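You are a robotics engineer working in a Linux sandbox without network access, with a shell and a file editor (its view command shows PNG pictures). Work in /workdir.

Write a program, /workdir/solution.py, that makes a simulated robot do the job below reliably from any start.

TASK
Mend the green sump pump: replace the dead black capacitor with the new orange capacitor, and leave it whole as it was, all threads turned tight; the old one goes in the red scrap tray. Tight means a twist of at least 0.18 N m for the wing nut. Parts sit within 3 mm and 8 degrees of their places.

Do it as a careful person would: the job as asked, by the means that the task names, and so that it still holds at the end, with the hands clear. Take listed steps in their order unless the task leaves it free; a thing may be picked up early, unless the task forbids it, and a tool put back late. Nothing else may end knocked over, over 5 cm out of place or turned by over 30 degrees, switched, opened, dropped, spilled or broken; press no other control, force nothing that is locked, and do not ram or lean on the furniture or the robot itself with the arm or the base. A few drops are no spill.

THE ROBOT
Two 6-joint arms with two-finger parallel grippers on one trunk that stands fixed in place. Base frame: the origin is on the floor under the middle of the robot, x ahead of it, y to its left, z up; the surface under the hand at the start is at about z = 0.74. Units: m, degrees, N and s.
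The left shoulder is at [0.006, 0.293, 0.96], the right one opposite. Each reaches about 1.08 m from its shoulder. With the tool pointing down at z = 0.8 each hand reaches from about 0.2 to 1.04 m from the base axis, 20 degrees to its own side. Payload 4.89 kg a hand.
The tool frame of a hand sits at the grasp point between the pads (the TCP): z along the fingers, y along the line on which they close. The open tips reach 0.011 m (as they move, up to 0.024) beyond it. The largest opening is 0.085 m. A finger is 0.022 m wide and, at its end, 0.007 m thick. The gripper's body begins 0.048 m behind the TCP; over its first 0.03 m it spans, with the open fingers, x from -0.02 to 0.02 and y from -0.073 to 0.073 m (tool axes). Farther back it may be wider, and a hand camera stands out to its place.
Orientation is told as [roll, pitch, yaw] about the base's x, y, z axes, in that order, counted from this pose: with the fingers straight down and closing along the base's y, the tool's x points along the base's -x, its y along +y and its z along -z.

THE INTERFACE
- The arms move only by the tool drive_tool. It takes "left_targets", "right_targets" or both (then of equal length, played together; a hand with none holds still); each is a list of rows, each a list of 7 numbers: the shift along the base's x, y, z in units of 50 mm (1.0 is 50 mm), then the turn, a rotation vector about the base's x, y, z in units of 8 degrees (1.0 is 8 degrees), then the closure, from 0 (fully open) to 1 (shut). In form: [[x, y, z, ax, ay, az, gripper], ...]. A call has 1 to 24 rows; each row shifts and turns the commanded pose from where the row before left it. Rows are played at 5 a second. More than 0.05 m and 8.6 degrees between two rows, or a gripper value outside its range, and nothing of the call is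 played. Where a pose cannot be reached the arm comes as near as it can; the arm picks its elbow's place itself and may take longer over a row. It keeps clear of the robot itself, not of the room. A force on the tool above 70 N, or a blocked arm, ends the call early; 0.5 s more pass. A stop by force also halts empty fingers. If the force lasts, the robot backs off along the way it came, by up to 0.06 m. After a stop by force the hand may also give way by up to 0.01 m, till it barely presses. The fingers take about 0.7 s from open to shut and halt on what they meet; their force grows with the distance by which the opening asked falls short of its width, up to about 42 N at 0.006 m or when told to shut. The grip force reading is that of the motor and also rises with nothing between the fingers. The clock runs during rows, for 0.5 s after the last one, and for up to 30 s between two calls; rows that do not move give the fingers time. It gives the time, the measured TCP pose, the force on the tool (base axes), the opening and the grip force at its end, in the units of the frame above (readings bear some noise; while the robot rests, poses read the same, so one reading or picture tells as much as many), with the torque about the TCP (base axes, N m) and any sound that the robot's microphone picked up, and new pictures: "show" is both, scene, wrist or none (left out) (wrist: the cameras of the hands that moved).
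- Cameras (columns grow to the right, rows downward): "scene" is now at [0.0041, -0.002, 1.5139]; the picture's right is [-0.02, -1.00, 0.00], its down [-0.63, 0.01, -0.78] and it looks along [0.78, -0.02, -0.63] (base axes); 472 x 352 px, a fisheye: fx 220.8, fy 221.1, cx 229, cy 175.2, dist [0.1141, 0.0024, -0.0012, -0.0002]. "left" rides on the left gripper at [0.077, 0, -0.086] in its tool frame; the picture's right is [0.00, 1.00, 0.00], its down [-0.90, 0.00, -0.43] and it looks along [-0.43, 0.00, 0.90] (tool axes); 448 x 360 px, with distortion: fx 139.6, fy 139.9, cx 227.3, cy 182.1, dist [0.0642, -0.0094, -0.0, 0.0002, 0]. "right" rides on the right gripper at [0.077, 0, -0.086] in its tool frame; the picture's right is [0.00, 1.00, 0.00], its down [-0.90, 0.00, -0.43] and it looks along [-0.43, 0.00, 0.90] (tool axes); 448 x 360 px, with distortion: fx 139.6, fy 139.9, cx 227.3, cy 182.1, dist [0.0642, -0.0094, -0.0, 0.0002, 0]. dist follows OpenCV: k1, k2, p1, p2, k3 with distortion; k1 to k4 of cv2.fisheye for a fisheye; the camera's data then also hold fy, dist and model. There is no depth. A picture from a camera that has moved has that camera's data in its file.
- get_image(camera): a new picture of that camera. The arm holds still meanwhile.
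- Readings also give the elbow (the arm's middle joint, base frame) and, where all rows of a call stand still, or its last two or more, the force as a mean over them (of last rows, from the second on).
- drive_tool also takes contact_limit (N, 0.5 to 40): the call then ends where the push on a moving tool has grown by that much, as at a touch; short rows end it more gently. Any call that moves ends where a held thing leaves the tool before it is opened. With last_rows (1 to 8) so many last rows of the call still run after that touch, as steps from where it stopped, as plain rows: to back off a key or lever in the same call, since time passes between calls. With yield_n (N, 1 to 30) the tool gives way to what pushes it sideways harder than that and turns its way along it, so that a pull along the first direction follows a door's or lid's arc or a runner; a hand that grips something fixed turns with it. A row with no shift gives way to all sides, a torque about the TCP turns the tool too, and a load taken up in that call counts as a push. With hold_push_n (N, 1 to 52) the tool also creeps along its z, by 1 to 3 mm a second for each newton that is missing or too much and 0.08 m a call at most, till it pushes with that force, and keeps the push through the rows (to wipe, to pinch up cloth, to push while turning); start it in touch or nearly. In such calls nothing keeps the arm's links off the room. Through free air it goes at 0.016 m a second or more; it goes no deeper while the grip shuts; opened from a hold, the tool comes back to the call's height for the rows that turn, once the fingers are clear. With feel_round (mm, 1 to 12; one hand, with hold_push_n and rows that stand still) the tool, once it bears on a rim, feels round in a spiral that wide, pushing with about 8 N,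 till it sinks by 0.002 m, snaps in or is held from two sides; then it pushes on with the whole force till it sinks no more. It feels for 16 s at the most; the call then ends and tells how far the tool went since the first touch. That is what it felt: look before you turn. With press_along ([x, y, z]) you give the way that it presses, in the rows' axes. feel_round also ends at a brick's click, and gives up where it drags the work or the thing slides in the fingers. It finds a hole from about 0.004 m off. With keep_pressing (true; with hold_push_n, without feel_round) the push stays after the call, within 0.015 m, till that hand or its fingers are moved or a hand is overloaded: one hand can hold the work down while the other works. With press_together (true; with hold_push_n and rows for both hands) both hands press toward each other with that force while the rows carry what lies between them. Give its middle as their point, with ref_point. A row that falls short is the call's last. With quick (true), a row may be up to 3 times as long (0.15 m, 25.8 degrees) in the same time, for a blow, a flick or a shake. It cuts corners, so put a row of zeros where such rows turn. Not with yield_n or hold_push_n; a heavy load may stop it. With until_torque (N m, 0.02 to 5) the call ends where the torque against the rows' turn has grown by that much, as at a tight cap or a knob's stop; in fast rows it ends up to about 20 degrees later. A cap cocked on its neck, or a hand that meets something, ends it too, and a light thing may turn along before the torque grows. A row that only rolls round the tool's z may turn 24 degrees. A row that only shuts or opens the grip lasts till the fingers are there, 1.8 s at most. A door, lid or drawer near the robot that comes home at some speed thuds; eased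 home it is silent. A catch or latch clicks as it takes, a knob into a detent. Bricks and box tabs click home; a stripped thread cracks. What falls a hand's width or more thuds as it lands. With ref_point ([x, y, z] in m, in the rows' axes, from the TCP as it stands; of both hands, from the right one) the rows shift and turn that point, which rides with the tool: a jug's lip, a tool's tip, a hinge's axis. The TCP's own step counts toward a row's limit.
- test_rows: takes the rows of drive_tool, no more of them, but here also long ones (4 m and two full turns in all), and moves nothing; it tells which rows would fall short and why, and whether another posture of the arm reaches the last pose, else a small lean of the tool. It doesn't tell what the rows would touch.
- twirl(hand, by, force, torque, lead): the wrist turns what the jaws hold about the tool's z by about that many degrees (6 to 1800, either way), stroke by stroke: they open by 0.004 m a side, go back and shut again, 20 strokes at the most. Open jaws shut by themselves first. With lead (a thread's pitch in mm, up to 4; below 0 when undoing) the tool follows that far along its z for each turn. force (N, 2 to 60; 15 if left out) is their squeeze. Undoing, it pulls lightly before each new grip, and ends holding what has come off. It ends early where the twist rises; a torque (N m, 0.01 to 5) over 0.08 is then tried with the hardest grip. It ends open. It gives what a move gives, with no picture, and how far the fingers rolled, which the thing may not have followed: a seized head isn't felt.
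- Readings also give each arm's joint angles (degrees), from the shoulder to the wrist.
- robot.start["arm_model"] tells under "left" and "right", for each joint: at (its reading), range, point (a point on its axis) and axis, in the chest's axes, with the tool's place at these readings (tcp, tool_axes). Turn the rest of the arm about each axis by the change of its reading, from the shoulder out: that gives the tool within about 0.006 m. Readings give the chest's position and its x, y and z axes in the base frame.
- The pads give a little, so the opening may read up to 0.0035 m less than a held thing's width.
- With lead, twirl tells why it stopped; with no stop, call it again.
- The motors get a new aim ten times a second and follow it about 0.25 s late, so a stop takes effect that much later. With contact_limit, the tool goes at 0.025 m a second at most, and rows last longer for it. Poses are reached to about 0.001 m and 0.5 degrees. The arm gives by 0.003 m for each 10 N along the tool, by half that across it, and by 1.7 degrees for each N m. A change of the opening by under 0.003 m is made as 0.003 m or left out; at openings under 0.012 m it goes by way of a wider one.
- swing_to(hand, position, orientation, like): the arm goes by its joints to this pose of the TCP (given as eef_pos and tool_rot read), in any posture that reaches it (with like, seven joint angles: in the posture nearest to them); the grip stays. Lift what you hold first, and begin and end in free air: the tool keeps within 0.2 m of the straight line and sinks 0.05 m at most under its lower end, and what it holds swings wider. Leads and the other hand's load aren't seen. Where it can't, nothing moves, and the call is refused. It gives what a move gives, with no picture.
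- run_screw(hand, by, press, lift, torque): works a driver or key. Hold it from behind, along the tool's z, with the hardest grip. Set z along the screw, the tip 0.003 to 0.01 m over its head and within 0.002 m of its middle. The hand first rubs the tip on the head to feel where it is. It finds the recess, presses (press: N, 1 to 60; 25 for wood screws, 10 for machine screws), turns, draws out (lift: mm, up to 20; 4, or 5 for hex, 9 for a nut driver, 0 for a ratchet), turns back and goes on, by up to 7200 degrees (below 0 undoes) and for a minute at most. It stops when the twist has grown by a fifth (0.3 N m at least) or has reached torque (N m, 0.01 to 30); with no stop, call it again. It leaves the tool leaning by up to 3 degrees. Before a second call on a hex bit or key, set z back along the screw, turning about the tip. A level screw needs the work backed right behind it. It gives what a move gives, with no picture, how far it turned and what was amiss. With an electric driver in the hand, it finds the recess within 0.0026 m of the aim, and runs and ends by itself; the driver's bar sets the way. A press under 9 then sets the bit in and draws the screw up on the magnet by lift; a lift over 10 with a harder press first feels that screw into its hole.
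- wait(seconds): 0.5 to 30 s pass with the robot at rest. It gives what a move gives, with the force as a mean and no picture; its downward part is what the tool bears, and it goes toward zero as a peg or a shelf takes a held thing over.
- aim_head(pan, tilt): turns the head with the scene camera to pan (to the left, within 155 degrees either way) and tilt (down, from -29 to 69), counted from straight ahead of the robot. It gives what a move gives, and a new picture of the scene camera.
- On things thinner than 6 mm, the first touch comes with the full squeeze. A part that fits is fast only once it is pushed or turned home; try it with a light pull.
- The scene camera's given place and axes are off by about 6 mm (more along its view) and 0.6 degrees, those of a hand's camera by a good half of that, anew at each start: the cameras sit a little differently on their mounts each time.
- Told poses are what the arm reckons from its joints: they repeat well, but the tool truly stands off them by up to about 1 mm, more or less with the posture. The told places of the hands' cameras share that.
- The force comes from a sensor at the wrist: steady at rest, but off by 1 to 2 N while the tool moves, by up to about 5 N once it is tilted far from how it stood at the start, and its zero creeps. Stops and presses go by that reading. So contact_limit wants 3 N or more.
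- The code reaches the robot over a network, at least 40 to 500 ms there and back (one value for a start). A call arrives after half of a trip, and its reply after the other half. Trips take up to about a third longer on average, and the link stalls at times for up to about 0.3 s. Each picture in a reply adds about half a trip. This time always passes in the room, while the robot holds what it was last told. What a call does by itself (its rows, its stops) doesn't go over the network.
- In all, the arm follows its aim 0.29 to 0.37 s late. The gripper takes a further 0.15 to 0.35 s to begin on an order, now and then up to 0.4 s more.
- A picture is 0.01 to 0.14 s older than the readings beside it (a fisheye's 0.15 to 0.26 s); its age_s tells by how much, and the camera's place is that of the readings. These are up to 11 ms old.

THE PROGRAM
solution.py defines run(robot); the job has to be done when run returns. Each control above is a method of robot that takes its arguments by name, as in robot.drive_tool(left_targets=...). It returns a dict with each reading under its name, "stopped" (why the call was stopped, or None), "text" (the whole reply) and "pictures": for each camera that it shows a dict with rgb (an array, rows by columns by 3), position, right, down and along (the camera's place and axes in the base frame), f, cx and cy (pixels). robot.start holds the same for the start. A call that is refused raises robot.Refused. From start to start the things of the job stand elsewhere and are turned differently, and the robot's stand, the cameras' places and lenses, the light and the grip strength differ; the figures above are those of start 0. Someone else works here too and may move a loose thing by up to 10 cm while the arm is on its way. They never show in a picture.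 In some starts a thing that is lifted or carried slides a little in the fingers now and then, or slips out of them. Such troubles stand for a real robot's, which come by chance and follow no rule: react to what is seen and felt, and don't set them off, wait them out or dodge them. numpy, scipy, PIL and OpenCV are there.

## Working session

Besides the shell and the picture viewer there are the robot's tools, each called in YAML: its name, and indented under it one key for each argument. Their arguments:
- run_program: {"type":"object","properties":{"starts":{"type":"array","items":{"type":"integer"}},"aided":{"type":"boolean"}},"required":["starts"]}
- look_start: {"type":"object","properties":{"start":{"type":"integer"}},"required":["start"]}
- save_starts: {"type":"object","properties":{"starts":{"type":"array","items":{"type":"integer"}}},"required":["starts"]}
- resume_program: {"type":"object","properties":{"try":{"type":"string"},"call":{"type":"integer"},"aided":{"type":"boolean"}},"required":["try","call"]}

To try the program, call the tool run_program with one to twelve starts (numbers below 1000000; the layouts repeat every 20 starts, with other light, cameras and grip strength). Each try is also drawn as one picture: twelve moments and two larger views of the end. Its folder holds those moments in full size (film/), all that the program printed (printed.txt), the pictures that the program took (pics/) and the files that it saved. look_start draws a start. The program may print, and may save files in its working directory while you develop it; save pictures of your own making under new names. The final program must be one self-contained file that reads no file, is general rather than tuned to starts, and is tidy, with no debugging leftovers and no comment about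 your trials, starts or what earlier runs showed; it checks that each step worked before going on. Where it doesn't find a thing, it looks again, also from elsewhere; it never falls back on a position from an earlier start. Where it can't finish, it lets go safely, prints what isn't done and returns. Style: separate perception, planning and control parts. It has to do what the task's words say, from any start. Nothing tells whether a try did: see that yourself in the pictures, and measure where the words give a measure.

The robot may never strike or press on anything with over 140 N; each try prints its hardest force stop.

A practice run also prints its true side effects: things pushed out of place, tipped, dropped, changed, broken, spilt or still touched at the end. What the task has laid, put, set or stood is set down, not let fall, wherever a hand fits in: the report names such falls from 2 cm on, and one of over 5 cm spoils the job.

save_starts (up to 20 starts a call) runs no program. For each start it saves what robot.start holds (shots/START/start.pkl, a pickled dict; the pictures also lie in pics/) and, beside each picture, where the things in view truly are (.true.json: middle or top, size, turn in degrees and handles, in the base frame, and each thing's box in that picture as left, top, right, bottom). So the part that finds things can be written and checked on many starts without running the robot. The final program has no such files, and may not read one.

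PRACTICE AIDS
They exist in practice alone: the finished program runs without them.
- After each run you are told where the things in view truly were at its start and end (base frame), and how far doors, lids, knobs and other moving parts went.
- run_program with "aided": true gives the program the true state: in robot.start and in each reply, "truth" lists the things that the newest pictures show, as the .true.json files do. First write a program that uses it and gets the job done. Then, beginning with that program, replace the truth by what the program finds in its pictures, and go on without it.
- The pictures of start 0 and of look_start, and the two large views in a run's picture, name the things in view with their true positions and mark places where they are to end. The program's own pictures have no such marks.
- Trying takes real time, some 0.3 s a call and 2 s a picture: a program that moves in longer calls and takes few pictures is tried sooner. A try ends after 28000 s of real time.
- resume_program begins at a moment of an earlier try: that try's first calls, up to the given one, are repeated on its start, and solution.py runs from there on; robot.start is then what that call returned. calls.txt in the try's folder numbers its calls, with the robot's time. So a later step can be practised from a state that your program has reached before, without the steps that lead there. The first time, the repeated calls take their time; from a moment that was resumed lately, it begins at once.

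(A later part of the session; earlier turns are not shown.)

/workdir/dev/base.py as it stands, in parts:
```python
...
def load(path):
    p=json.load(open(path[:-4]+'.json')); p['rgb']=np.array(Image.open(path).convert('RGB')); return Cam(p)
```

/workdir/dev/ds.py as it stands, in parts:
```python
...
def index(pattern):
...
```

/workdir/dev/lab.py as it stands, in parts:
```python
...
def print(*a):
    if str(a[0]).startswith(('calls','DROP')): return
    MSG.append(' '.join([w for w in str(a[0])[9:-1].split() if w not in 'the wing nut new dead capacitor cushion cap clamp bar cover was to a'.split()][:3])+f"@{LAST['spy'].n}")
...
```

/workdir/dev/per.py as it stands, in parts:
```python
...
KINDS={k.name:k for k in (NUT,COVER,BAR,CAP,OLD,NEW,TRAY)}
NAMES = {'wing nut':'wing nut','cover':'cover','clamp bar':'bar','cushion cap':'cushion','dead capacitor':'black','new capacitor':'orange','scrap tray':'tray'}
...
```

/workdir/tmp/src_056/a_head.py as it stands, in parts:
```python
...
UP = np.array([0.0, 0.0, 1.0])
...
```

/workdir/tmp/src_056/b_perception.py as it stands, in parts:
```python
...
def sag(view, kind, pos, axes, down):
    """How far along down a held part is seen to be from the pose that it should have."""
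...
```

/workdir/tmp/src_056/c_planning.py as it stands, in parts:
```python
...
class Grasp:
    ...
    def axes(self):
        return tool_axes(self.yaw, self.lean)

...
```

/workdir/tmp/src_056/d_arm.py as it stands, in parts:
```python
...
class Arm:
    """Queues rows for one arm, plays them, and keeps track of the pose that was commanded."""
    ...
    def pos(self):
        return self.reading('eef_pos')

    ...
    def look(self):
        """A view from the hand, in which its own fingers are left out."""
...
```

run_program:
  starts: [200,201,202,203,204,205,206,207,208,209]
  aided: true

```text
start 200: the program ran to its end; ended at 980 s after 359 calls; force stops 0; side effects: none; picture: runs/057_start200/film.png
truly, at the start (base frame, m): new orange capacitor middle [0.747, -0.329, 0.767], turned -178.0 degrees; sump pump cover middle [0.857, -0.13, 0.918], turned -90.0 degrees; wing nut middle [0.913, -0.13, 0.93], turned -90.0 degrees; wing nut middle [0.811, -0.071, 0.93], turned -90.0 degrees; wing nut middle [0.811, -0.189, 0.93], turned -90.0 degrees; red scrap tray top [0.743, 0.103, 0.744], turned -55.0 degrees
truly, at the end (base frame, m): sump pump cover middle [0.856, -0.13, 0.918], turned -90.0 degrees; dead black capacitor middle [0.742, 0.102, 0.771], turned -75.0 degrees; red scrap tray top [0.743, 0.103, 0.744], turned -55.0 degrees
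The pump is mended. [n359]
calls 359 t 979.7 cpu 14.2 [n359]

start 201: the program ran to its end; ended at 1051 s after 402 calls; force stops 0; side effects: none; picture: runs/057_start201/film.png
truly, at the start (base frame, m): new orange capacitor middle [0.726, -0.151, 0.767], turned 35.0 degrees; sump pump cover middle [0.807, 0.02, 0.918], turned -90.0 degrees; wing nut middle [0.863, 0.02, 0.93], turned -90.0 degrees; wing nut middle [0.761, 0.079, 0.93], turned -90.0 degrees; wing nut middle [0.761, -0.039, 0.93], turned -90.0 degrees; red scrap tray top [0.795, 0.273, 0.744], turned -68.0 degrees
truly, at the end (base frame, m): sump pump cover middle [0.807, 0.019, 0.918], turned -90.0 degrees; dead black capacitor middle [0.795, 0.274, 0.771], turned -45.0 degrees; red scrap tray top [0.795, 0.273, 0.744], turned -68.0 degrees
Trouble: the new capacitor did not go home. [n184]
The pump is mended. [n402]
calls 402 t 1050.7 cpu 16.0 [n402]

start 202: the program ran to its end; ended at 1015 s after 388 calls; force stops 0; side effects: none; picture: runs/057_start202/film.png
truly, at the start (base frame, m): new orange capacitor middle [0.813, 0.031, 0.767], turned 0.0 degrees; sump pump cover middle [0.707, 0.02, 0.918], turned -90.0 degrees; wing nut middle [0.763, 0.02, 0.93], turned -90.0 degrees; wing nut middle [0.661, 0.079, 0.93], turned -90.0 degrees; wing nut middle [0.661, -0.039, 0.93], turned -90.0 degrees; red scrap tray top [0.638, 0.235, 0.744], turned -75.0 degrees
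truly, at the end (base frame, m): sump pump cover middle [0.707, 0.02, 0.918], turned -90.0 degrees; wing nut middle [0.661, 0.079, 0.93], turned 18.0 degrees; dead black capacitor middle [0.639, 0.235, 0.771], turned -90.0 degrees; red scrap tray top [0.638, 0.235, 0.744], turned -75.0 degrees
The pump is mended. [n388]
calls 388 t 1015.1 cpu 20.5 [n388]

start 203: the program ran to its end; ended at 982 s after 368 calls; force stops 0; side effects: none; picture: runs/057_start203/film.png
truly, at the start (base frame, m): new orange capacitor middle [0.782, 0.01, 0.767], turned 137.0 degrees; sump pump cover middle [0.657, -0.08, 0.918], turned -90.0 degrees; wing nut middle [0.713, -0.08, 0.93], turned -90.0 degrees; wing nut middle [0.611, -0.021, 0.93], turned -90.0 degrees; wing nut middle [0.611, -0.139, 0.93], turned -90.0 degrees; red scrap tray top [0.513, 0.118, 0.744], turned -59.0 degrees; casing tube middle [0.655, 0.33, 0.809], turned -90.0 degrees; green sump pump middle [0.653, -0.092, 0.836], turned -90.0 degrees; red scrap tray middle [0.513, 0.118, 0.755], turned -59.0 degrees
truly, at the end (base frame, m): sump pump cover middle [0.657, -0.081, 0.918], turned -90.0 degrees; wing nut middle [0.611, -0.021, 0.93], turned 20.0 degrees; dead black capacitor middle [0.513, 0.119, 0.771], turned -75.0 degrees; red scrap tray top [0.513, 0.118, 0.744], turned -59.0 degrees
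The pump is mended. [n368]
calls 368 t 982.2 cpu 14.0 [n368]

start 204: the program ran to its end; ended at 1014 s after 383 calls; force stops 0; side effects: none; picture: runs/057_start204/film.png
truly, at the start (base frame, m): new orange capacitor middle [0.647, -0.112, 0.767], turned -179.0 degrees; sump pump cover middle [0.757, -0.03, 0.918], turned -90.0 degrees; wing nut middle [0.813, -0.03, 0.93], turned -90.0 degrees; wing nut middle [0.711, -0.089, 0.93], turned -90.0 degrees; red scrap tray top [0.664, 0.167, 0.744], turned -106.0 degrees; red scrap tray middle [0.664, 0.167, 0.755], turned -106.0 degrees
truly, at the end (base frame, m): sump pump cover middle [0.758, -0.031, 0.918], turned -90.0 degrees; dead black capacitor middle [0.665, 0.167, 0.771], turned -90.0 degrees; red scrap tray top [0.664, 0.167, 0.744], turned -106.0 degrees
Trouble: the new capacitor found no seat. [n169]
The pump is mended. [n383]
calls 383 t 1014.2 cpu 17.1 [n383]

start 205: the program ran to its end; ended at 1120 s after 412 calls; force stops 0; side effects: none; picture: runs/057_start205/film.png
truly, at the start (base frame, m): new orange capacitor middle [0.728, -0.149, 0.767], turned 16.0 degrees; sump pump cover middle [0.607, 0.02, 0.918], turned -90.0 degrees; wing nut middle [0.663, 0.02, 0.93], turned -90.0 degrees; wing nut middle [0.561, 0.079, 0.93], turned -90.0 degrees; wing nut middle [0.561, -0.039, 0.93], turned -90.0 degrees; red scrap tray top [0.689, 0.204, 0.744], turned -125.0 degrees; casing tube middle [0.605, 0.43, 0.809], turned -90.0 degrees; red scrap tray middle [0.689, 0.204, 0.755], turned -125.0 degrees; green sump pump middle [0.604, 0.008, 0.836], turned -90.0 degrees
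truly, at the end (base frame, m): sump pump cover middle [0.606, 0.02, 0.918], turned -90.0 degrees; wing nut middle [0.561, 0.079, 0.93], turned 28.0 degrees; wing nut middle [0.561, -0.039, 0.93], turned -37.0 degrees; dead black capacitor middle [0.689, 0.203, 0.771], turned -150.0 degrees; red scrap tray top [0.689, 0.204, 0.744], turned -125.0 degrees
Trouble: the new capacitor found no seat. [n184]
The pump is mended. [n412]
calls 412 t 1120.0 cpu 19.4 [n412]

start 206: the program ran to its end; ended at 949 s after 363 calls; force stops 0; side effects: none; picture: runs/057_start206/film.png
truly, at the start (base frame, m): new orange capacitor middle [0.809, 0.051, 0.767], turned -111.0 degrees; sump pump cover middle [0.657, 0.02, 0.918], turned -90.0 degrees; wing nut middle [0.713, 0.02, 0.93], turned -90.0 degrees; wing nut middle [0.611, 0.079, 0.93], turned -90.0 degrees; wing nut middle [0.611, -0.039, 0.93], turned -90.0 degrees; red scrap tray top [0.598, 0.235, 0.744], turned -77.0 degrees; casing tube middle [0.655, 0.43, 0.809], turned -90.0 degrees; green sump pump middle [0.653, 0.008, 0.836], turned -90.0 degrees
truly, at the end (base frame, m): sump pump cover middle [0.657, 0.02, 0.918], turned -90.0 degrees; wing nut middle [0.611, 0.079, 0.93], turned 10.0 degrees; wing nut middle [0.611, -0.039, 0.93], turned -77.0 degrees; dead black capacitor middle [0.598, 0.235, 0.771], turned -60.0 degrees; red scrap tray top [0.598, 0.235, 0.744], turned -77.0 degrees
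The pump is mended. [n363]
calls 363 t 949.4 cpu 15.0 [n363]

start 207: the program ran to its end; ended at 1053 s after 378 calls; force stops 0; side effects: none; picture: runs/057_start207/film.png
truly, at the start (base frame, m): new orange capacitor middle [0.884, -0.227, 0.767], turned 110.0 degrees; sump pump cover middle [0.807, -0.08, 0.918], turned -90.0 degrees; wing nut middle [0.863, -0.08, 0.93], turned -90.0 degrees; wing nut middle [0.761, -0.139, 0.93], turned -90.0 degrees; red scrap tray top [0.752, 0.126, 0.744], turned -125.0 degrees
truly, at the end (base frame, m): sump pump cover middle [0.807, -0.081, 0.918], turned -90.0 degrees; wing nut middle [0.863, -0.08, 0.93], turned -92.0 degrees; dead black capacitor middle [0.752, 0.126, 0.771], turned -150.0 degrees; red scrap tray top [0.752, 0.126, 0.744], turned -125.0 degrees
The pump is mended. [n378]
calls 378 t 1052.5 cpu 18.4 [n378]

start 208: the program ran to its end; ended at 1008 s after 354 calls; force stops 0; side effects: none; picture: runs/057_start208/film.png
truly, at the start (base frame, m): new orange capacitor middle [0.618, -0.145, 0.767], turned 6.0 degrees; sump pump cover middle [0.757, -0.03, 0.918], turned -90.0 degrees; wing nut middle [0.711, 0.029, 0.93], turned -90.0 degrees; wing nut middle [0.711, -0.089, 0.93], turned -90.0 degrees; red scrap tray top [0.627, 0.201, 0.744], turned -95.0 degrees
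truly, at the end (base frame, m): sump pump cover middle [0.756, -0.03, 0.918], turned -90.0 degrees; dead black capacitor middle [0.626, 0.201, 0.771], turned -90.0 degrees; red scrap tray top [0.627, 0.201, 0.744], turned -95.0 degrees
The pump is mended. [n354]
calls 354 t 1007.8 cpu 14.8 [n354]

start 209: the program ran to its end; ended at 1143 s after 408 calls; force stops 0; side effects: none; picture: runs/057_start209/film.png
truly, at the start (base frame, m): new orange capacitor middle [0.595, -0.087, 0.767], turned 150.0 degrees; sump pump cover middle [0.757, 0.02, 0.918], turned -90.0 degrees; wing nut middle [0.711, 0.079, 0.93], turned -90.0 degrees; wing nut middle [0.711, -0.039, 0.93], turned -90.0 degrees; red scrap tray top [0.808, 0.201, 0.744], turned -85.0 degrees
truly, at the end (base frame, m): sump pump cover middle [0.757, 0.019, 0.918], turned -90.0 degrees; wing nut middle [0.711, 0.079, 0.93], turned 18.0 degrees; dead black capacitor middle [0.808, 0.2, 0.771], turned -60.0 degrees; red scrap tray top [0.808, 0.201, 0.744], turned -85.0 degrees
Trouble: the wing nut left the fingers. [n268]
The pump is mended. [n408]
calls 408 t 1142.4 cpu 20.2 [n408]
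```

```bash
cd /workdir; python3 dev/fin.py '057*'
```

```text
057_start200 orange(-12,0,-35;0) cushion(-13,0,-10;0) bar(-12,0,1;0) cover(-1,0,0;0) nuts [0.93, 0.93, 0.93] twist [0.38, 0.55, 0.32] snap 1 crack 0 thud 0
057_start201 orange(-12,1,-35;0) cushion(-12,0,-10;0) bar(-12,0,1;0) cover(0,-1,0;0) nuts [0.93, 0.93, 0.93] twist [0.3, 0.37, 0.36] snap 1 crack 0 thud 0
057_start202 orange(-11,-1,-35;0) cushion(-11,-1,-10;0) bar(-12,0,1;0) cover(0,0,0;0) nuts [0.93, 0.93, 0.93] twist [0.33, 0.35, 0.38] snap 1 crack 0 thud 0
057_start203 orange(-12,0,-35;0) cushion(-12,-1,-10;0) bar(-12,0,1;0) cover(0,-1,0;0) nuts [0.93, 0.93, 0.93] twist [0.49, 0.42, 0.4] snap 1 crack 0 thud 0
057_start204 orange(-11,0,-35;0) cushion(-12,0,-10;0) bar(-12,0,1;0) cover(1,-1,0;0) nuts [0.93, 0.93, 0.93] twist [0.41, 0.44, 0.37] snap 1 crack 0 thud 0
057_start205 orange(-12,-1,-35;0) cushion(-12,0,-10;0) bar(-12,0,1;0) cover(-1,0,0;0) nuts [0.93, 0.93, 0.93] twist [0.35, 0.3, 0.32] snap 1 crack 0 thud 0
057_start206 orange(-12,1,-35;0) cushion(-12,0,-10;0) bar(-12,0,1;0) cover(0,0,0;0) nuts [0.93, 0.93, 0.93] twist [0.35, 0.46, 0.39] snap 1 crack 0 thud 0
057_start207 orange(-12,0,-35;0) cushion(-12,0,-10;0) bar(-12,0,1;0) cover(0,-1,0;0) nuts [0.93, 0.93, 0.93] twist [0.31, 0.42, 0.43] snap 1 crack 0 thud 0
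057_start208 orange(-12,0,-35;0) cushion(-12,0,-10;0) bar(-12,0,1;0) cover(-1,0,0;0) nuts [0.93, 0.93, 0.93] twist [0.3, 0.37, 0.32] snap 1 crack 0 thud 0
057_start209 orange(-12,-1,-35;0) cushion(-12,-1,-10;0) bar(-12,0,1;0) cover(0,-1,0;0) nuts [0.93, 0.93, 0.93] twist [0.43, 0.39, 0.39] snap 1 crack 0 thud 1
```

```bash
cd /workdir; for a in "201 168 192" "204 160 178" "205 175 192"; do set -- $a; python3 dev/story.py 057_start$1 $2 $3 | cut -c1-150| grep -v "free_hand"; echo; done
```

```text
168 take/grip l[725 -151 839] r[-0 -0 90] w50.4 B(725 -150 740 y-180 t0) T(726 -151 767 y35 t0)
169 take/grip/lower l[725 -150 790] r[-0 -0 90] w50.4 B(725 -150 740 y-180 t0) T(726 -151 767 y35 t0)
170 take/grip l[725 -150 790] r[-0 -0 90] w29.6 B(725 -150 740 y-180 t0) T(726 -151 767 y35 t0)
171 load_sag B(725 -150 740 y-180 t0) T(726 -151 767 y35 t0)
172 lift l[726 -150 820] r[-0 -0 90] w29.2 B(725 -150 740 y-180 t0) T(726 -151 781 y34 t1)
173 carry l[795 20 942] r[-0 -0 90] w29.2 B(725 -150 740 y-180 t0) T(796 17 903 y34 t8)
174 load_sag B(725 -150 740 y-180 t0) T(796 17 903 y34 t8)
175 feel_in/lower l[794 21 936] r[-0 -0 90] w29.2 F[0 1 1] touch B(725 -150 740 y-180 t0) T(795 17 898 y34 t8)
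176 release l[794 21 936] r[-0 -0 90] w50.4 B(794 20 856 y90 t0) T(795 25 893 y32 t22)
177 release/rise l[795 21 985] r[-0 -0 90] w50.4 B(794 20 856 y90 t0) T(795 25 893 y32 t22)
178 press_home/touch_top l[795 21 985] r[-0 -0 90] w0.0 B(794 20 856 y90 t0) T(795 25 893 y32 t22)
179 press_home/touch_top/lower l[795 20 946] r[-0 -0 90] w0.0 F[0 0 1] touch B(794 20 856 y90 t0) T(795 25 893 y32 t22)
183 press_home l[794 20 946] r[-0 -0 90] w0.0 B(794 20 867 y90 t0) T(795 25 893 y32 t22)
184 press_home/rise l[794 20 966] r[-0 -0 90] w0.0 B(794 20 867 y90 t0) T(795 25 893 y32 t22)
187 recover/sits_in_pump l[795 20 975] r[0 0 -90] w50.0 B(794 20 876 y90 t0) T(795 25 893 y32 t22)
188 recover/sits_in_pump/touch_top l[795 20 975] r[0 0 -90] w0.0 B(794 20 876 y90 t0) T(795 25 893 y32 t22)
189 r/sits_in_pump/touch_top/lower l[795 20 934] r[0 0 -90] w0.0 F[0 0 0] touch B(794 20 876 y90 t0) T(795 21 883 y28 t0)
190 recover/sits_in_pump/rise l[795 20 954] r[0 0 -90] w0.0 B(794 20 855 y90 t0) T(795 21 883 y28 t0)
191 park/take/grip l[795 20 954] r[0 -0 -90] w49.6 B(794 20 855 y90 t0) T(795 21 883 y28 t0)
192 park/take/grip/lower l[794 20 904] r[0 0 -90] w49.6 B(794 20 855 y90 t0) T(795 21 883 y28 t0)

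160 take/look_closely r[728 -143 840] r[-0 -1 60] w50.4 B(728 -142 740 y-180 t0) T(730 -142 767 y179 t0)
162 take/grip r[731 -143 839] r[0 -2 60] w50.4 B(731 -142 740 y0 t0) T(730 -142 767 y179 t0)
163 take/grip/lower r[731 -143 790] r[0 -2 60] w50.4 B(731 -142 740 y0 t0) T(730 -142 767 y179 t0)
164 take/grip r[731 -143 790] r[0 -2 60] w29.6 B(731 -142 740 y0 t0) T(730 -143 768 y180 t0)
165 load_sag B(731 -142 740 y0 t0) T(730 -143 768 y180 t0)
166 lift r[730 -143 820] r[0 -2 60] w29.6 B(731 -142 740 y0 t0) T(730 -143 797 y180 t0)
167 carry r[745 -32 942] r[-0 -2 90] w29.6 B(731 -142 740 y0 t0) T(745 -32 919 y-151 t0)
168 load_sag B(731 -142 740 y0 t0) T(745 -32 919 y-151 t0)
169 feel_in/lower r[745 -32 920] r[-0 -2 90] w29.6 B(731 -142 740 y0 t0) T(745 -32 898 y-151 t0)
172 _hand/put_aside/set_down/carry r[485 -2 820] r[0 -1 60] w29.6 B(731 -142 740 y0 t0) T(484 -3 797 y180 t0)
173 _hand/put_aside/set_down/lower r[485 -1 790] r[0 -1 60] w29.6 F[0 -1 0] touch B(731 -142 740 y0 t0) T(485 -1 768 y180 t0)
174 and/put_aside/set_down/release r[485 -1 790] r[0 -1 60] w50.4 B(485 -1 740 y60 t0) T(485 -2 767 y180 t0)
175 ut_aside/set_down/release/rise r[485 -2 839] r[0 -1 60] w50.4 B(485 -1 740 y60 t0) T(485 -2 767 y180 t0)
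176 _hand/put_aside/set_down/sight B(485 -1 740 y60 t0) T(485 -2 767 y180 t0)
177 take/look_closely r[485 -3 839] r[0 0 -90] w50.4 B(485 -2 740 y0 t0) T(485 -2 767 y180 t0)

175 take/grip l[729 -150 839] r[0 -0 -0] w50.3 B(729 -150 740 y0 t0) T(728 -149 767 y16 t0)
176 take/grip/lower l[729 -150 790] r[0 0 -0] w50.3 B(729 -150 740 y0 t0) T(728 -149 767 y16 t0)
177 take/grip l[729 -150 790] r[0 0 -0] w29.6 B(729 -150 740 y0 t0) T(728 -150 768 y16 t0)
178 load_sag B(729 -150 740 y0 t0) T(728 -150 768 y16 t0)
179 lift l[729 -150 819] r[0 0 -0] w29.6 B(729 -150 740 y0 t0) T(728 -150 797 y16 t0)
181 carry l[595 20 941] r[0 -0 89] w29.6 B(729 -150 740 y0 t0) T(595 19 919 y106 t0)
182 load_sag B(729 -150 740 y0 t0) T(595 19 919 y106 t0)
184 feel_in/lower l[595 20 908] r[0 -0 89] w29.6 B(729 -150 740 y0 t0) T(595 19 886 y106 t0)
187 _hand/put_aside/set_down/carry l[555 250 820] r[0 0 -0] w29.6 B(729 -150 740 y0 t0) T(554 250 797 y16 t0)
188 _hand/put_aside/set_down/lower l[556 250 790] r[0 0 -0] w29.6 F[-0 -0 1] touch B(729 -150 740 y0 t0) T(555 250 768 y16 t0)
189 and/put_aside/set_down/release l[556 250 790] r[0 0 -0] w50.3 B(555 250 740 y-0 t0) T(555 250 767 y16 t0)
190 ut_aside/set_down/release/rise l[556 249 838] r[0 0 -0] w50.3 B(555 250 740 y-0 t0) T(555 250 767 y16 t0)
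191 _hand/put_aside/set_down/sight B(555 250 740 y-0 t0) T(555 250 767 y16 t0)
192 take/look_closely l[555 249 838] r[-0 -0 -172] w50.3 B(556 249 740 y-180 t0) T(555 250 767 y16 t0)
```

```bash
cd /workdir; cat dev/per.py; cat > dev/sagt.py <<'E'
import sys,glob; sys.path.insert(0,'/workdir/dev')
from per import *
exec(open('/workdir/src/c_planning.py').read()); exec(open('/workdir/src/d_arm.py').read())
class R:
    def __init__(s,e): s.start=e; s.e=e
    def get_image(s,camera): return {'pictures':{camera:pic(s.e)}}
def cases(pats,kinds):
    for d in sorted(x for p in pats for x in glob.glob('/workdir/runs/'+p)):
        run=d.split('/')[-1]; L=pickle.load(open(d+'/log.pkl','rb')); I={e['n']:e for e in index(run)}
        S=[e for e in L if 'load_sag' in e['tags'] and e['load'][0] in kinds]
        for a,b in zip(S,S[1:]):
            if b['n']-a['n']>5: continue
            out=[]
            for e in (a,b):
                side=list(e['pics'])[0]; prev=[f for f in L[:e['n']] if side+'_targets' in f['kw']][-1]
                r=R({**prev,**I[e['n']]}); r.start=prev; arm=Arm(r,side); kind=KINDS[e['load'][0]]
                c=[t for t in e['truth'] if NAMES[kind.name] in t['name'] and 'centre' in t]
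                t=min(c,key=lambda t:np.linalg.norm(np.array(t['centre'])-arm.pos)) if c else None
                out.append((arm,kind,arm.pos+arm.axes@e['load'][1],t and arm.pos[2]-t['centre'][2],I[e['n']]))
            yield run,a['n'],out
if __name__=='__main__':
    for run,n,out in cases(['056*','057*','049*'],['new capacitor']):
        v=[sag(arm.look(),kind,pos,np.eye(3),-UP)*1000 for arm,kind,pos,t,e in out]
        print(run[4:],n,np.round(v,1),round(v[1]-v[0],1),'true',round((out[1][3]-out[0][3])*1000,1) if out[0][3] and out[1][3] else None)
E
python3 dev/sagt.py
```

```text
import sys,time; sys.path.insert(0,'/workdir/dev')
from crops import *
from base import rpy2R
exec(open('/workdir/src/a_head.py').read()); exec(open('/workdir/src/b_perception.py').read())
KINDS={k.name:k for k in (NUT,COVER,BAR,CAP,OLD,NEW,TRAY)}
NAMES = {'wing nut':'wing nut','cover':'cover','clamp bar':'bar','cushion cap':'cushion','dead capacitor':'black','new capacitor':'orange','scrap tray':'tray'}
def things(truth, kind):
    out=[]
    for t in truth:
        if NAMES[kind.name] in t['name']:
            if 'top' in t: p=np.array([*t['top'][:2],TABLE])
            elif kind is COVER: p=np.array([*t['handles'][0][:2],t['foot_top_z'][0]])
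            else: p=np.array([*t['centre'][:2],t['foot_top_z'][0]])
            out.append((p,t['yaw']+(180 if kind is COVER else 90 if kind is NUT else 0),t.get('tilt',0)))
    return out
def overlay(p,v,kind,s,r,size=180,text='',colour=None):
    uv=v.project(s.pos+attitude(s.yaw,s.tilt)@[0,0,kind.height/2]); sc=size/2/r
    base=p['rgb'] if colour is None else np.dstack([(v.colour(colour)*255).astype(np.uint8)]*3)
    im=crop(base,uv,r,sc)
    for n,piece in SHAPES[kind]:
        q=(v.project(s.pos+piece@attitude(s.yaw,s.tilt).T)-uv+r)*sc
        cv2.polylines(im,[cv2.convexHull(np.rint(q*16).astype(np.int32))],True,(0,255,0),1,cv2.LINE_AA,4)
    cv2.putText(im,text,(2,12),0,0.4,(255,255,0),1)
    return im
start176 189 [5.2 2.5] -2.8 true 0.0
start177 182 [2.5 5. ] 2.5 true -0.3
start178 168 [2.3 7.8] 5.5 true -0.3
start179 172 [-1.5  2.8] 4.2 true -0.2
start180 211 [10.8  2.8] -8.0 true -0.6
start181 177 [4. 4.] 0.0 true 0.3
start182 188 [-2.5  5.5] 8.0 true 0.1
start183 172 [-2.   5.5] 7.5 true 0.1
start190 163 [-0.8  9. ] 9.8 true -1.1
start191 170 [ 2.8 13. ] 10.3 true 5.3
start192 164 [2.  5.5] 3.5 true 0.0
start193 183 [25.5 23. ] -2.5 true 0.2
start194 172 [1.8 7.3] 5.5 true 0.9
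start195 173 [15.   7.8] -7.2 true -0.4
start196 172 [8.  6.2] -1.8 true -0.6
start197 169 [6.5 8.8] 2.3 true -0.4
start198 163 [0.2 2.5] 2.2 true 0.8
start199 167 [3.8 6.5] 2.8 true 0.5
start200 167 [ 9.  13.5] 4.5 true -1.0
start201 171 [ 8. 27.] 19.0 true 15.6
start201 207 [14.  14.8] 0.7 true -0.8
start202 185 [9.  7.3] -1.8 true -0.2
start203 162 [-1.5  2. ] 3.5 true -0.1
start204 165 [ 8.  17.5] 9.5 true 0.6
start204 184 [31.3 16.5] -14.8 true -0.1
start205 178 [ 0.  15.3] 15.3 true 0.4
start205 199 [-0.8  9.5] 10.3 true 0.4
start206 169 [3.  7.8] 4.8 true -0.1
start207 160 [5.  8.2] 3.2 true 0.9
start208 165 [-0.2  8. ] 8.3 true -0.1
start209 176 [11.  10.8] -0.2 true -0.5
```

```bash
cd /workdir; wc -l src/*.py; grep -n "def sag" -A48 src/b_perception.py; grep -n "load_sag" -B3 -A16 src/e_job.py | head -150
```

```text
  231 src/a_head.py
  354 src/b_perception.py
  436 src/c_planning.py
  142 src/d_arm.py
  670 src/e_job.py
 1833 total
343:def sag(view, kind, pos, axes, down):
344-    """How far along down a held part is seen to be from the pose that it should have."""
345-    vertices = pos + corners(kind) @ axes.T
346-    match = Match(view, kind, 0, np.vstack([vertices - 0.005 * down, vertices + 0.02 * down]))
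347-
348-    def score(state):
349-        return match.score(pos + state[0] * down + state[1] * axes[:, 1], axes)
350-
351-    tries = [climb(score, (depth, 0.0), (0.002, 0.001), 4) for depth in (0.0, 0.006, 0.012)]
352-    return float(max(tries, key=lambda found: found[0])[1][0])
353-
354-
249-                seen.remove(best)
250-        raise Failure(f'the {part.kind.name} was not found')
251-
252:    def load_sag(self):
253-        arm, load = self.arm, self.load
254-        return sag(arm.look(), load.part.kind, arm.pos + arm.axes @ load.offset, arm.axes @ load.axes, -UP)
255-
256-    # ---------------------------------------------------------------- handling parts
257-
258-    def grip(self, part, grasp):
259-        """Lowers the open jaws around a part and shuts them on it. On the pump, they feel for what it lies on."""
260-        arm, kind, tcp, opening = self.arm, part.kind, grasp.on(part), grasp.opening(part)
261-        yaw = arm.legal_yaw(grasp.yaw, tcp, grasp.lean)
262-        if abs(yaw - arm.yaw) > 20 or np.linalg.norm(grasp.lean - arm.lean) > 10 or flat_distance(tcp, arm.pos) > 0.03:
263-            self.travel(grasp.over(part), yaw, grasp.lean, opening)
264-        self.expect_free(arm.jaws(opening).to(at_height(tcp, arm.aim[2]), yaw=yaw, lean=grasp.lean).play())
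265-        unsure = 0.008 if part.aloft and not part.fitted else 0.0
266-        if self.lower(tcp, 5.0, beyond=unsure):
267-            if arm.pos[2] > tcp[2] + unsure - 0.001:
268-                raise Mishap(f'the fingers met something above the {kind.name}')
--
542-            return None if part.tilt else bench.plan_transfer(self.main, part, part.home, pitches)
543-
544-        route = self.fetch(part, plan, self.main)
545:        before = self.load_sag()
546-        self.lift()
547-        tcp = self.carry(route, kind.entry + 0.016)
548:        slide = self.load_sag() - before
549-        self.feel_in(tcp + UP * slide if slide > 0.003 and kind is not BAR else tcp)
550-        part.fitted, part.pos = True, part.home
551-        if kind is NUT:
552-            self.tighten(part, route.put)
553-        else:
554-            part.yaw = bench.yaw + 90
555-            self.release()
556-            self.press_home(part, route.put)
557-
558-    def find_tray(self):
559-        if not self.sight(self.tray, self.tray.pos, 0.15):
560-            self.search(self.tray, self.tray.pos)
561-
562-    def scrap(self, old):
563-        """Sets the dead capacitor down in the middle of the tray."""
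564-        bench = self.bench
```

```bash
cd /workdir; cat dev/sagt.py; cat src/d_arm.py
```

```text
import sys,glob; sys.path.insert(0,'/workdir/dev')
from per import *
exec(open('/workdir/src/c_planning.py').read()); exec(open('/workdir/src/d_arm.py').read())
class R:
    def __init__(s,e): s.start=e; s.e=e
    def get_image(s,camera): return {'pictures':{camera:pic(s.e)}}
def cases(pats,kinds):
    for d in sorted(x for p in pats for x in glob.glob('/workdir/runs/'+p)):
        run=d.split('/')[-1]; L=pickle.load(open(d+'/log.pkl','rb')); I={e['n']:e for e in index(run)}
        S=[e for e in L if 'load_sag' in e['tags'] and e['load'][0] in kinds]
        for a,b in zip(S,S[1:]):
            if b['n']-a['n']>5: continue
            out=[]
            for e in (a,b):
                side=list(e['pics'])[0]; prev=[f for f in L[:e['n']] if side+'_targets' in f['kw']][-1]
                r=R({**prev,**I[e['n']]}); r.start=prev; arm=Arm(r,side); kind=KINDS[e['load'][0]]
                c=[t for t in e['truth'] if NAMES[kind.name] in t['name'] and 'centre' in t]
                t=min(c,key=lambda t:np.linalg.norm(np.array(t['centre'])-arm.pos)) if c else None
                out.append((arm,kind,arm.pos+arm.axes@e['load'][1],t and arm.pos[2]-t['centre'][2],I[e['n']]))
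            yield run,a['n'],out
if __name__=='__main__':
    for run,n,out in cases(['056*','057*','049*'],['new capacitor']):
        v=[sag(arm.look(),kind,pos,np.eye(3),-UP)*1000 for arm,kind,pos,t,e in out]
        print(run[4:],n,np.round(v,1),round(v[1]-v[0],1),'true',round((out[1][3]-out[0][3])*1000,1) if out[0][3] and out[1][3] else None)
# ======================================================================================
# Control: one arm
# ======================================================================================

class Arm:
    """Queues rows for one arm, plays them, and keeps track of the pose that was commanded."""

    def __init__(self, robot, side):
        self.robot, self.side = robot, side
        self.reply = robot.start
        self.rows = []
        self.opening = FULL_OPENING
        self.camera_shifts = []
        self._adopt_readings()

    def reading(self, name):
        return np.asarray(self.reply[f'{self.side}_{name}'], float)

    @property
    def pos(self):
        return self.reading('eef_pos')

    @property
    def axes(self):
        return Rotation.from_euler('xyz', self.reading('tool_rot'), degrees=True).as_matrix() @ tool_axes(0.0)

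    @property
    def width(self):
        return float(self.reading('width'))

    @property
    def force(self):
        return self.reading('ft_force')

    @property
    def twist(self):
        """Torque with which a held thing resists being turned clockwise."""
        return float(-self.reading('torque') @ self.axes[:, 2])

    @property
    def camera_shift(self):
        """How far the hand's camera has been found to sit off its told place, in the tool's frame."""
        return np.median(self.camera_shifts, axis=0) if self.camera_shifts else np.zeros(3)

    def holds(self, kind, snug):
        if kind.squeeze:
            return self.width < kind.width + 0.004 and self.reading('finger_force') > 0.6
        return abs(self.width - kind.width) < 0.004 if snug else self.width > 0.003

    def heard(self, sound):
        return any('heard' in line and sound in line for line in self.reply['text'].splitlines())

    def _measured_attitude(self):
        axes = self.axes
        level = axes[:2, 2]
        lean = level / max(np.linalg.norm(level), 1e-9) * np.degrees(np.arccos(min(1.0, -axes[2, 2])))
        yaw = bearing((tool_axes(0.0, lean) @ tool_axes(0.0)).T @ -axes[:, 0])
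        joint = self.reading('joint angles')[-1]
        rough = heading(self.side, self.pos - WRIST * axes[:, 2]) + (joint if self.side == 'left' else -joint)
        return rough + wrap(yaw - rough), lean

    def _adopt_readings(self):
        self.aim = self.pos
        self.yaw, self.lean = self._measured_attitude()

    def _follow_readings(self):
        """Lets the commanded pose differ from the measured one by no more than the arm's play."""
        yaw, lean = self._measured_attitude()
        self.aim = self.pos + np.clip(self.aim - self.pos, -0.0005, 0.0005)
        self.yaw = yaw + np.clip(self.yaw - yaw, -0.4, 0.4)
        self.lean = lean + np.clip(self.lean - lean, -0.2, 0.2)

    def _row(self, shift, turn):
        closure = min(1.0, max(0.0, 1 - self.opening / FULL_OPENING))
        self.rows.append([float(value) for value in (*(shift / 0.05), *(turn / 8), closure)])

    def pause(self, rows=1):
        for _ in range(rows):
            self._row(np.zeros(3), np.zeros(3))
        return self

    def jaws(self, opening):
        opening = min(opening, FULL_OPENING)
        if opening != self.opening:
            self.opening = opening
            self.pause()
        return self

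    def to(self, pos=None, step=0.04, yaw=None, lean=None):
        """Queues a straight move."""
        pos = self.aim if pos is None else np.asarray(pos, float)
        yaw = self.yaw if yaw is None else yaw
        lean = self.lean if lean is None else np.asarray(lean, float)
        turn = abs(yaw - self.yaw) + np.linalg.norm(lean - self.lean)
        count = int(np.ceil(max(np.linalg.norm(pos - self.aim) / step, turn / 8, 1e-6)))
        before = tool_axes(self.yaw, self.lean)
        for share in np.arange(1, count + 1) / count:
            after = tool_axes(self.yaw + (yaw - self.yaw) * share, self.lean + (lean - self.lean) * share)
            self._row((pos - self.aim) / count, Rotation.from_matrix(after @ before.T).as_rotvec(degrees=True))
            before = after
        self.aim, self.yaw, self.lean = pos, yaw, lean
        return self

    def roll(self, yaw, step=23.5):
        """Queues a turn about the tool's own axis."""
        count = int(np.ceil(abs(yaw - self.yaw) / step))
        for _ in range(count):
            self._row(np.zeros(3), -tool_axes(0.0, self.lean)[:, 2] * (yaw - self.yaw) / count)
        self.yaw = yaw
        return self

    def play(self, loaded=False, **options):
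        """Plays what is queued. Tells what ended it early: 'touch', 'twist', 'empty', 'force' or None."""
        rows, self.rows = self.rows, []
        for first in range(0, len(rows), 24):
            self.reply = self.robot.drive_tool(**{f'{self.side}_targets': rows[first:first + 24]}, **options)
            reason = self.reply['stopped']
            if reason:
                self._adopt_readings()
                for words, name in (('as was asked', 'touch'), ('torque grew', 'twist'), ('left the tool', 'empty')):
                    if words in reason:
                        return name
                return 'force'
        if not loaded:
            self._follow_readings()
        return None

    def legal_yaw(self, yaw, tcp, lean=(0.0, 0.0)):
        """The same yaw, counted within the wrist's range at this place."""
        middle = heading(self.side, tcp - WRIST * tool_axes(0.0, lean)[:, 2])
        return middle + float(np.clip(wrap(yaw - middle), -ROLL_RANGE, ROLL_RANGE))

    def look(self):
        """A view from the hand, in which its own fingers are left out."""
        view = View(self.robot.get_image(camera=self.side)['pictures'][self.side], self.axes @ self.camera_shift)
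        tip = fingertip_reach(self.width)
        finger = np.vstack([block((-0.011, 0.011), (0.0, y), [z]) for y, z in ((0.008, tip), (0.012, tip - 0.04))])
        for side in (1, -1):
            view = view.without(self.pos + ((finger + (0.0, self.width / 2, 0.0)) * (1, side, 1)) @ self.axes.T)
        return view
```

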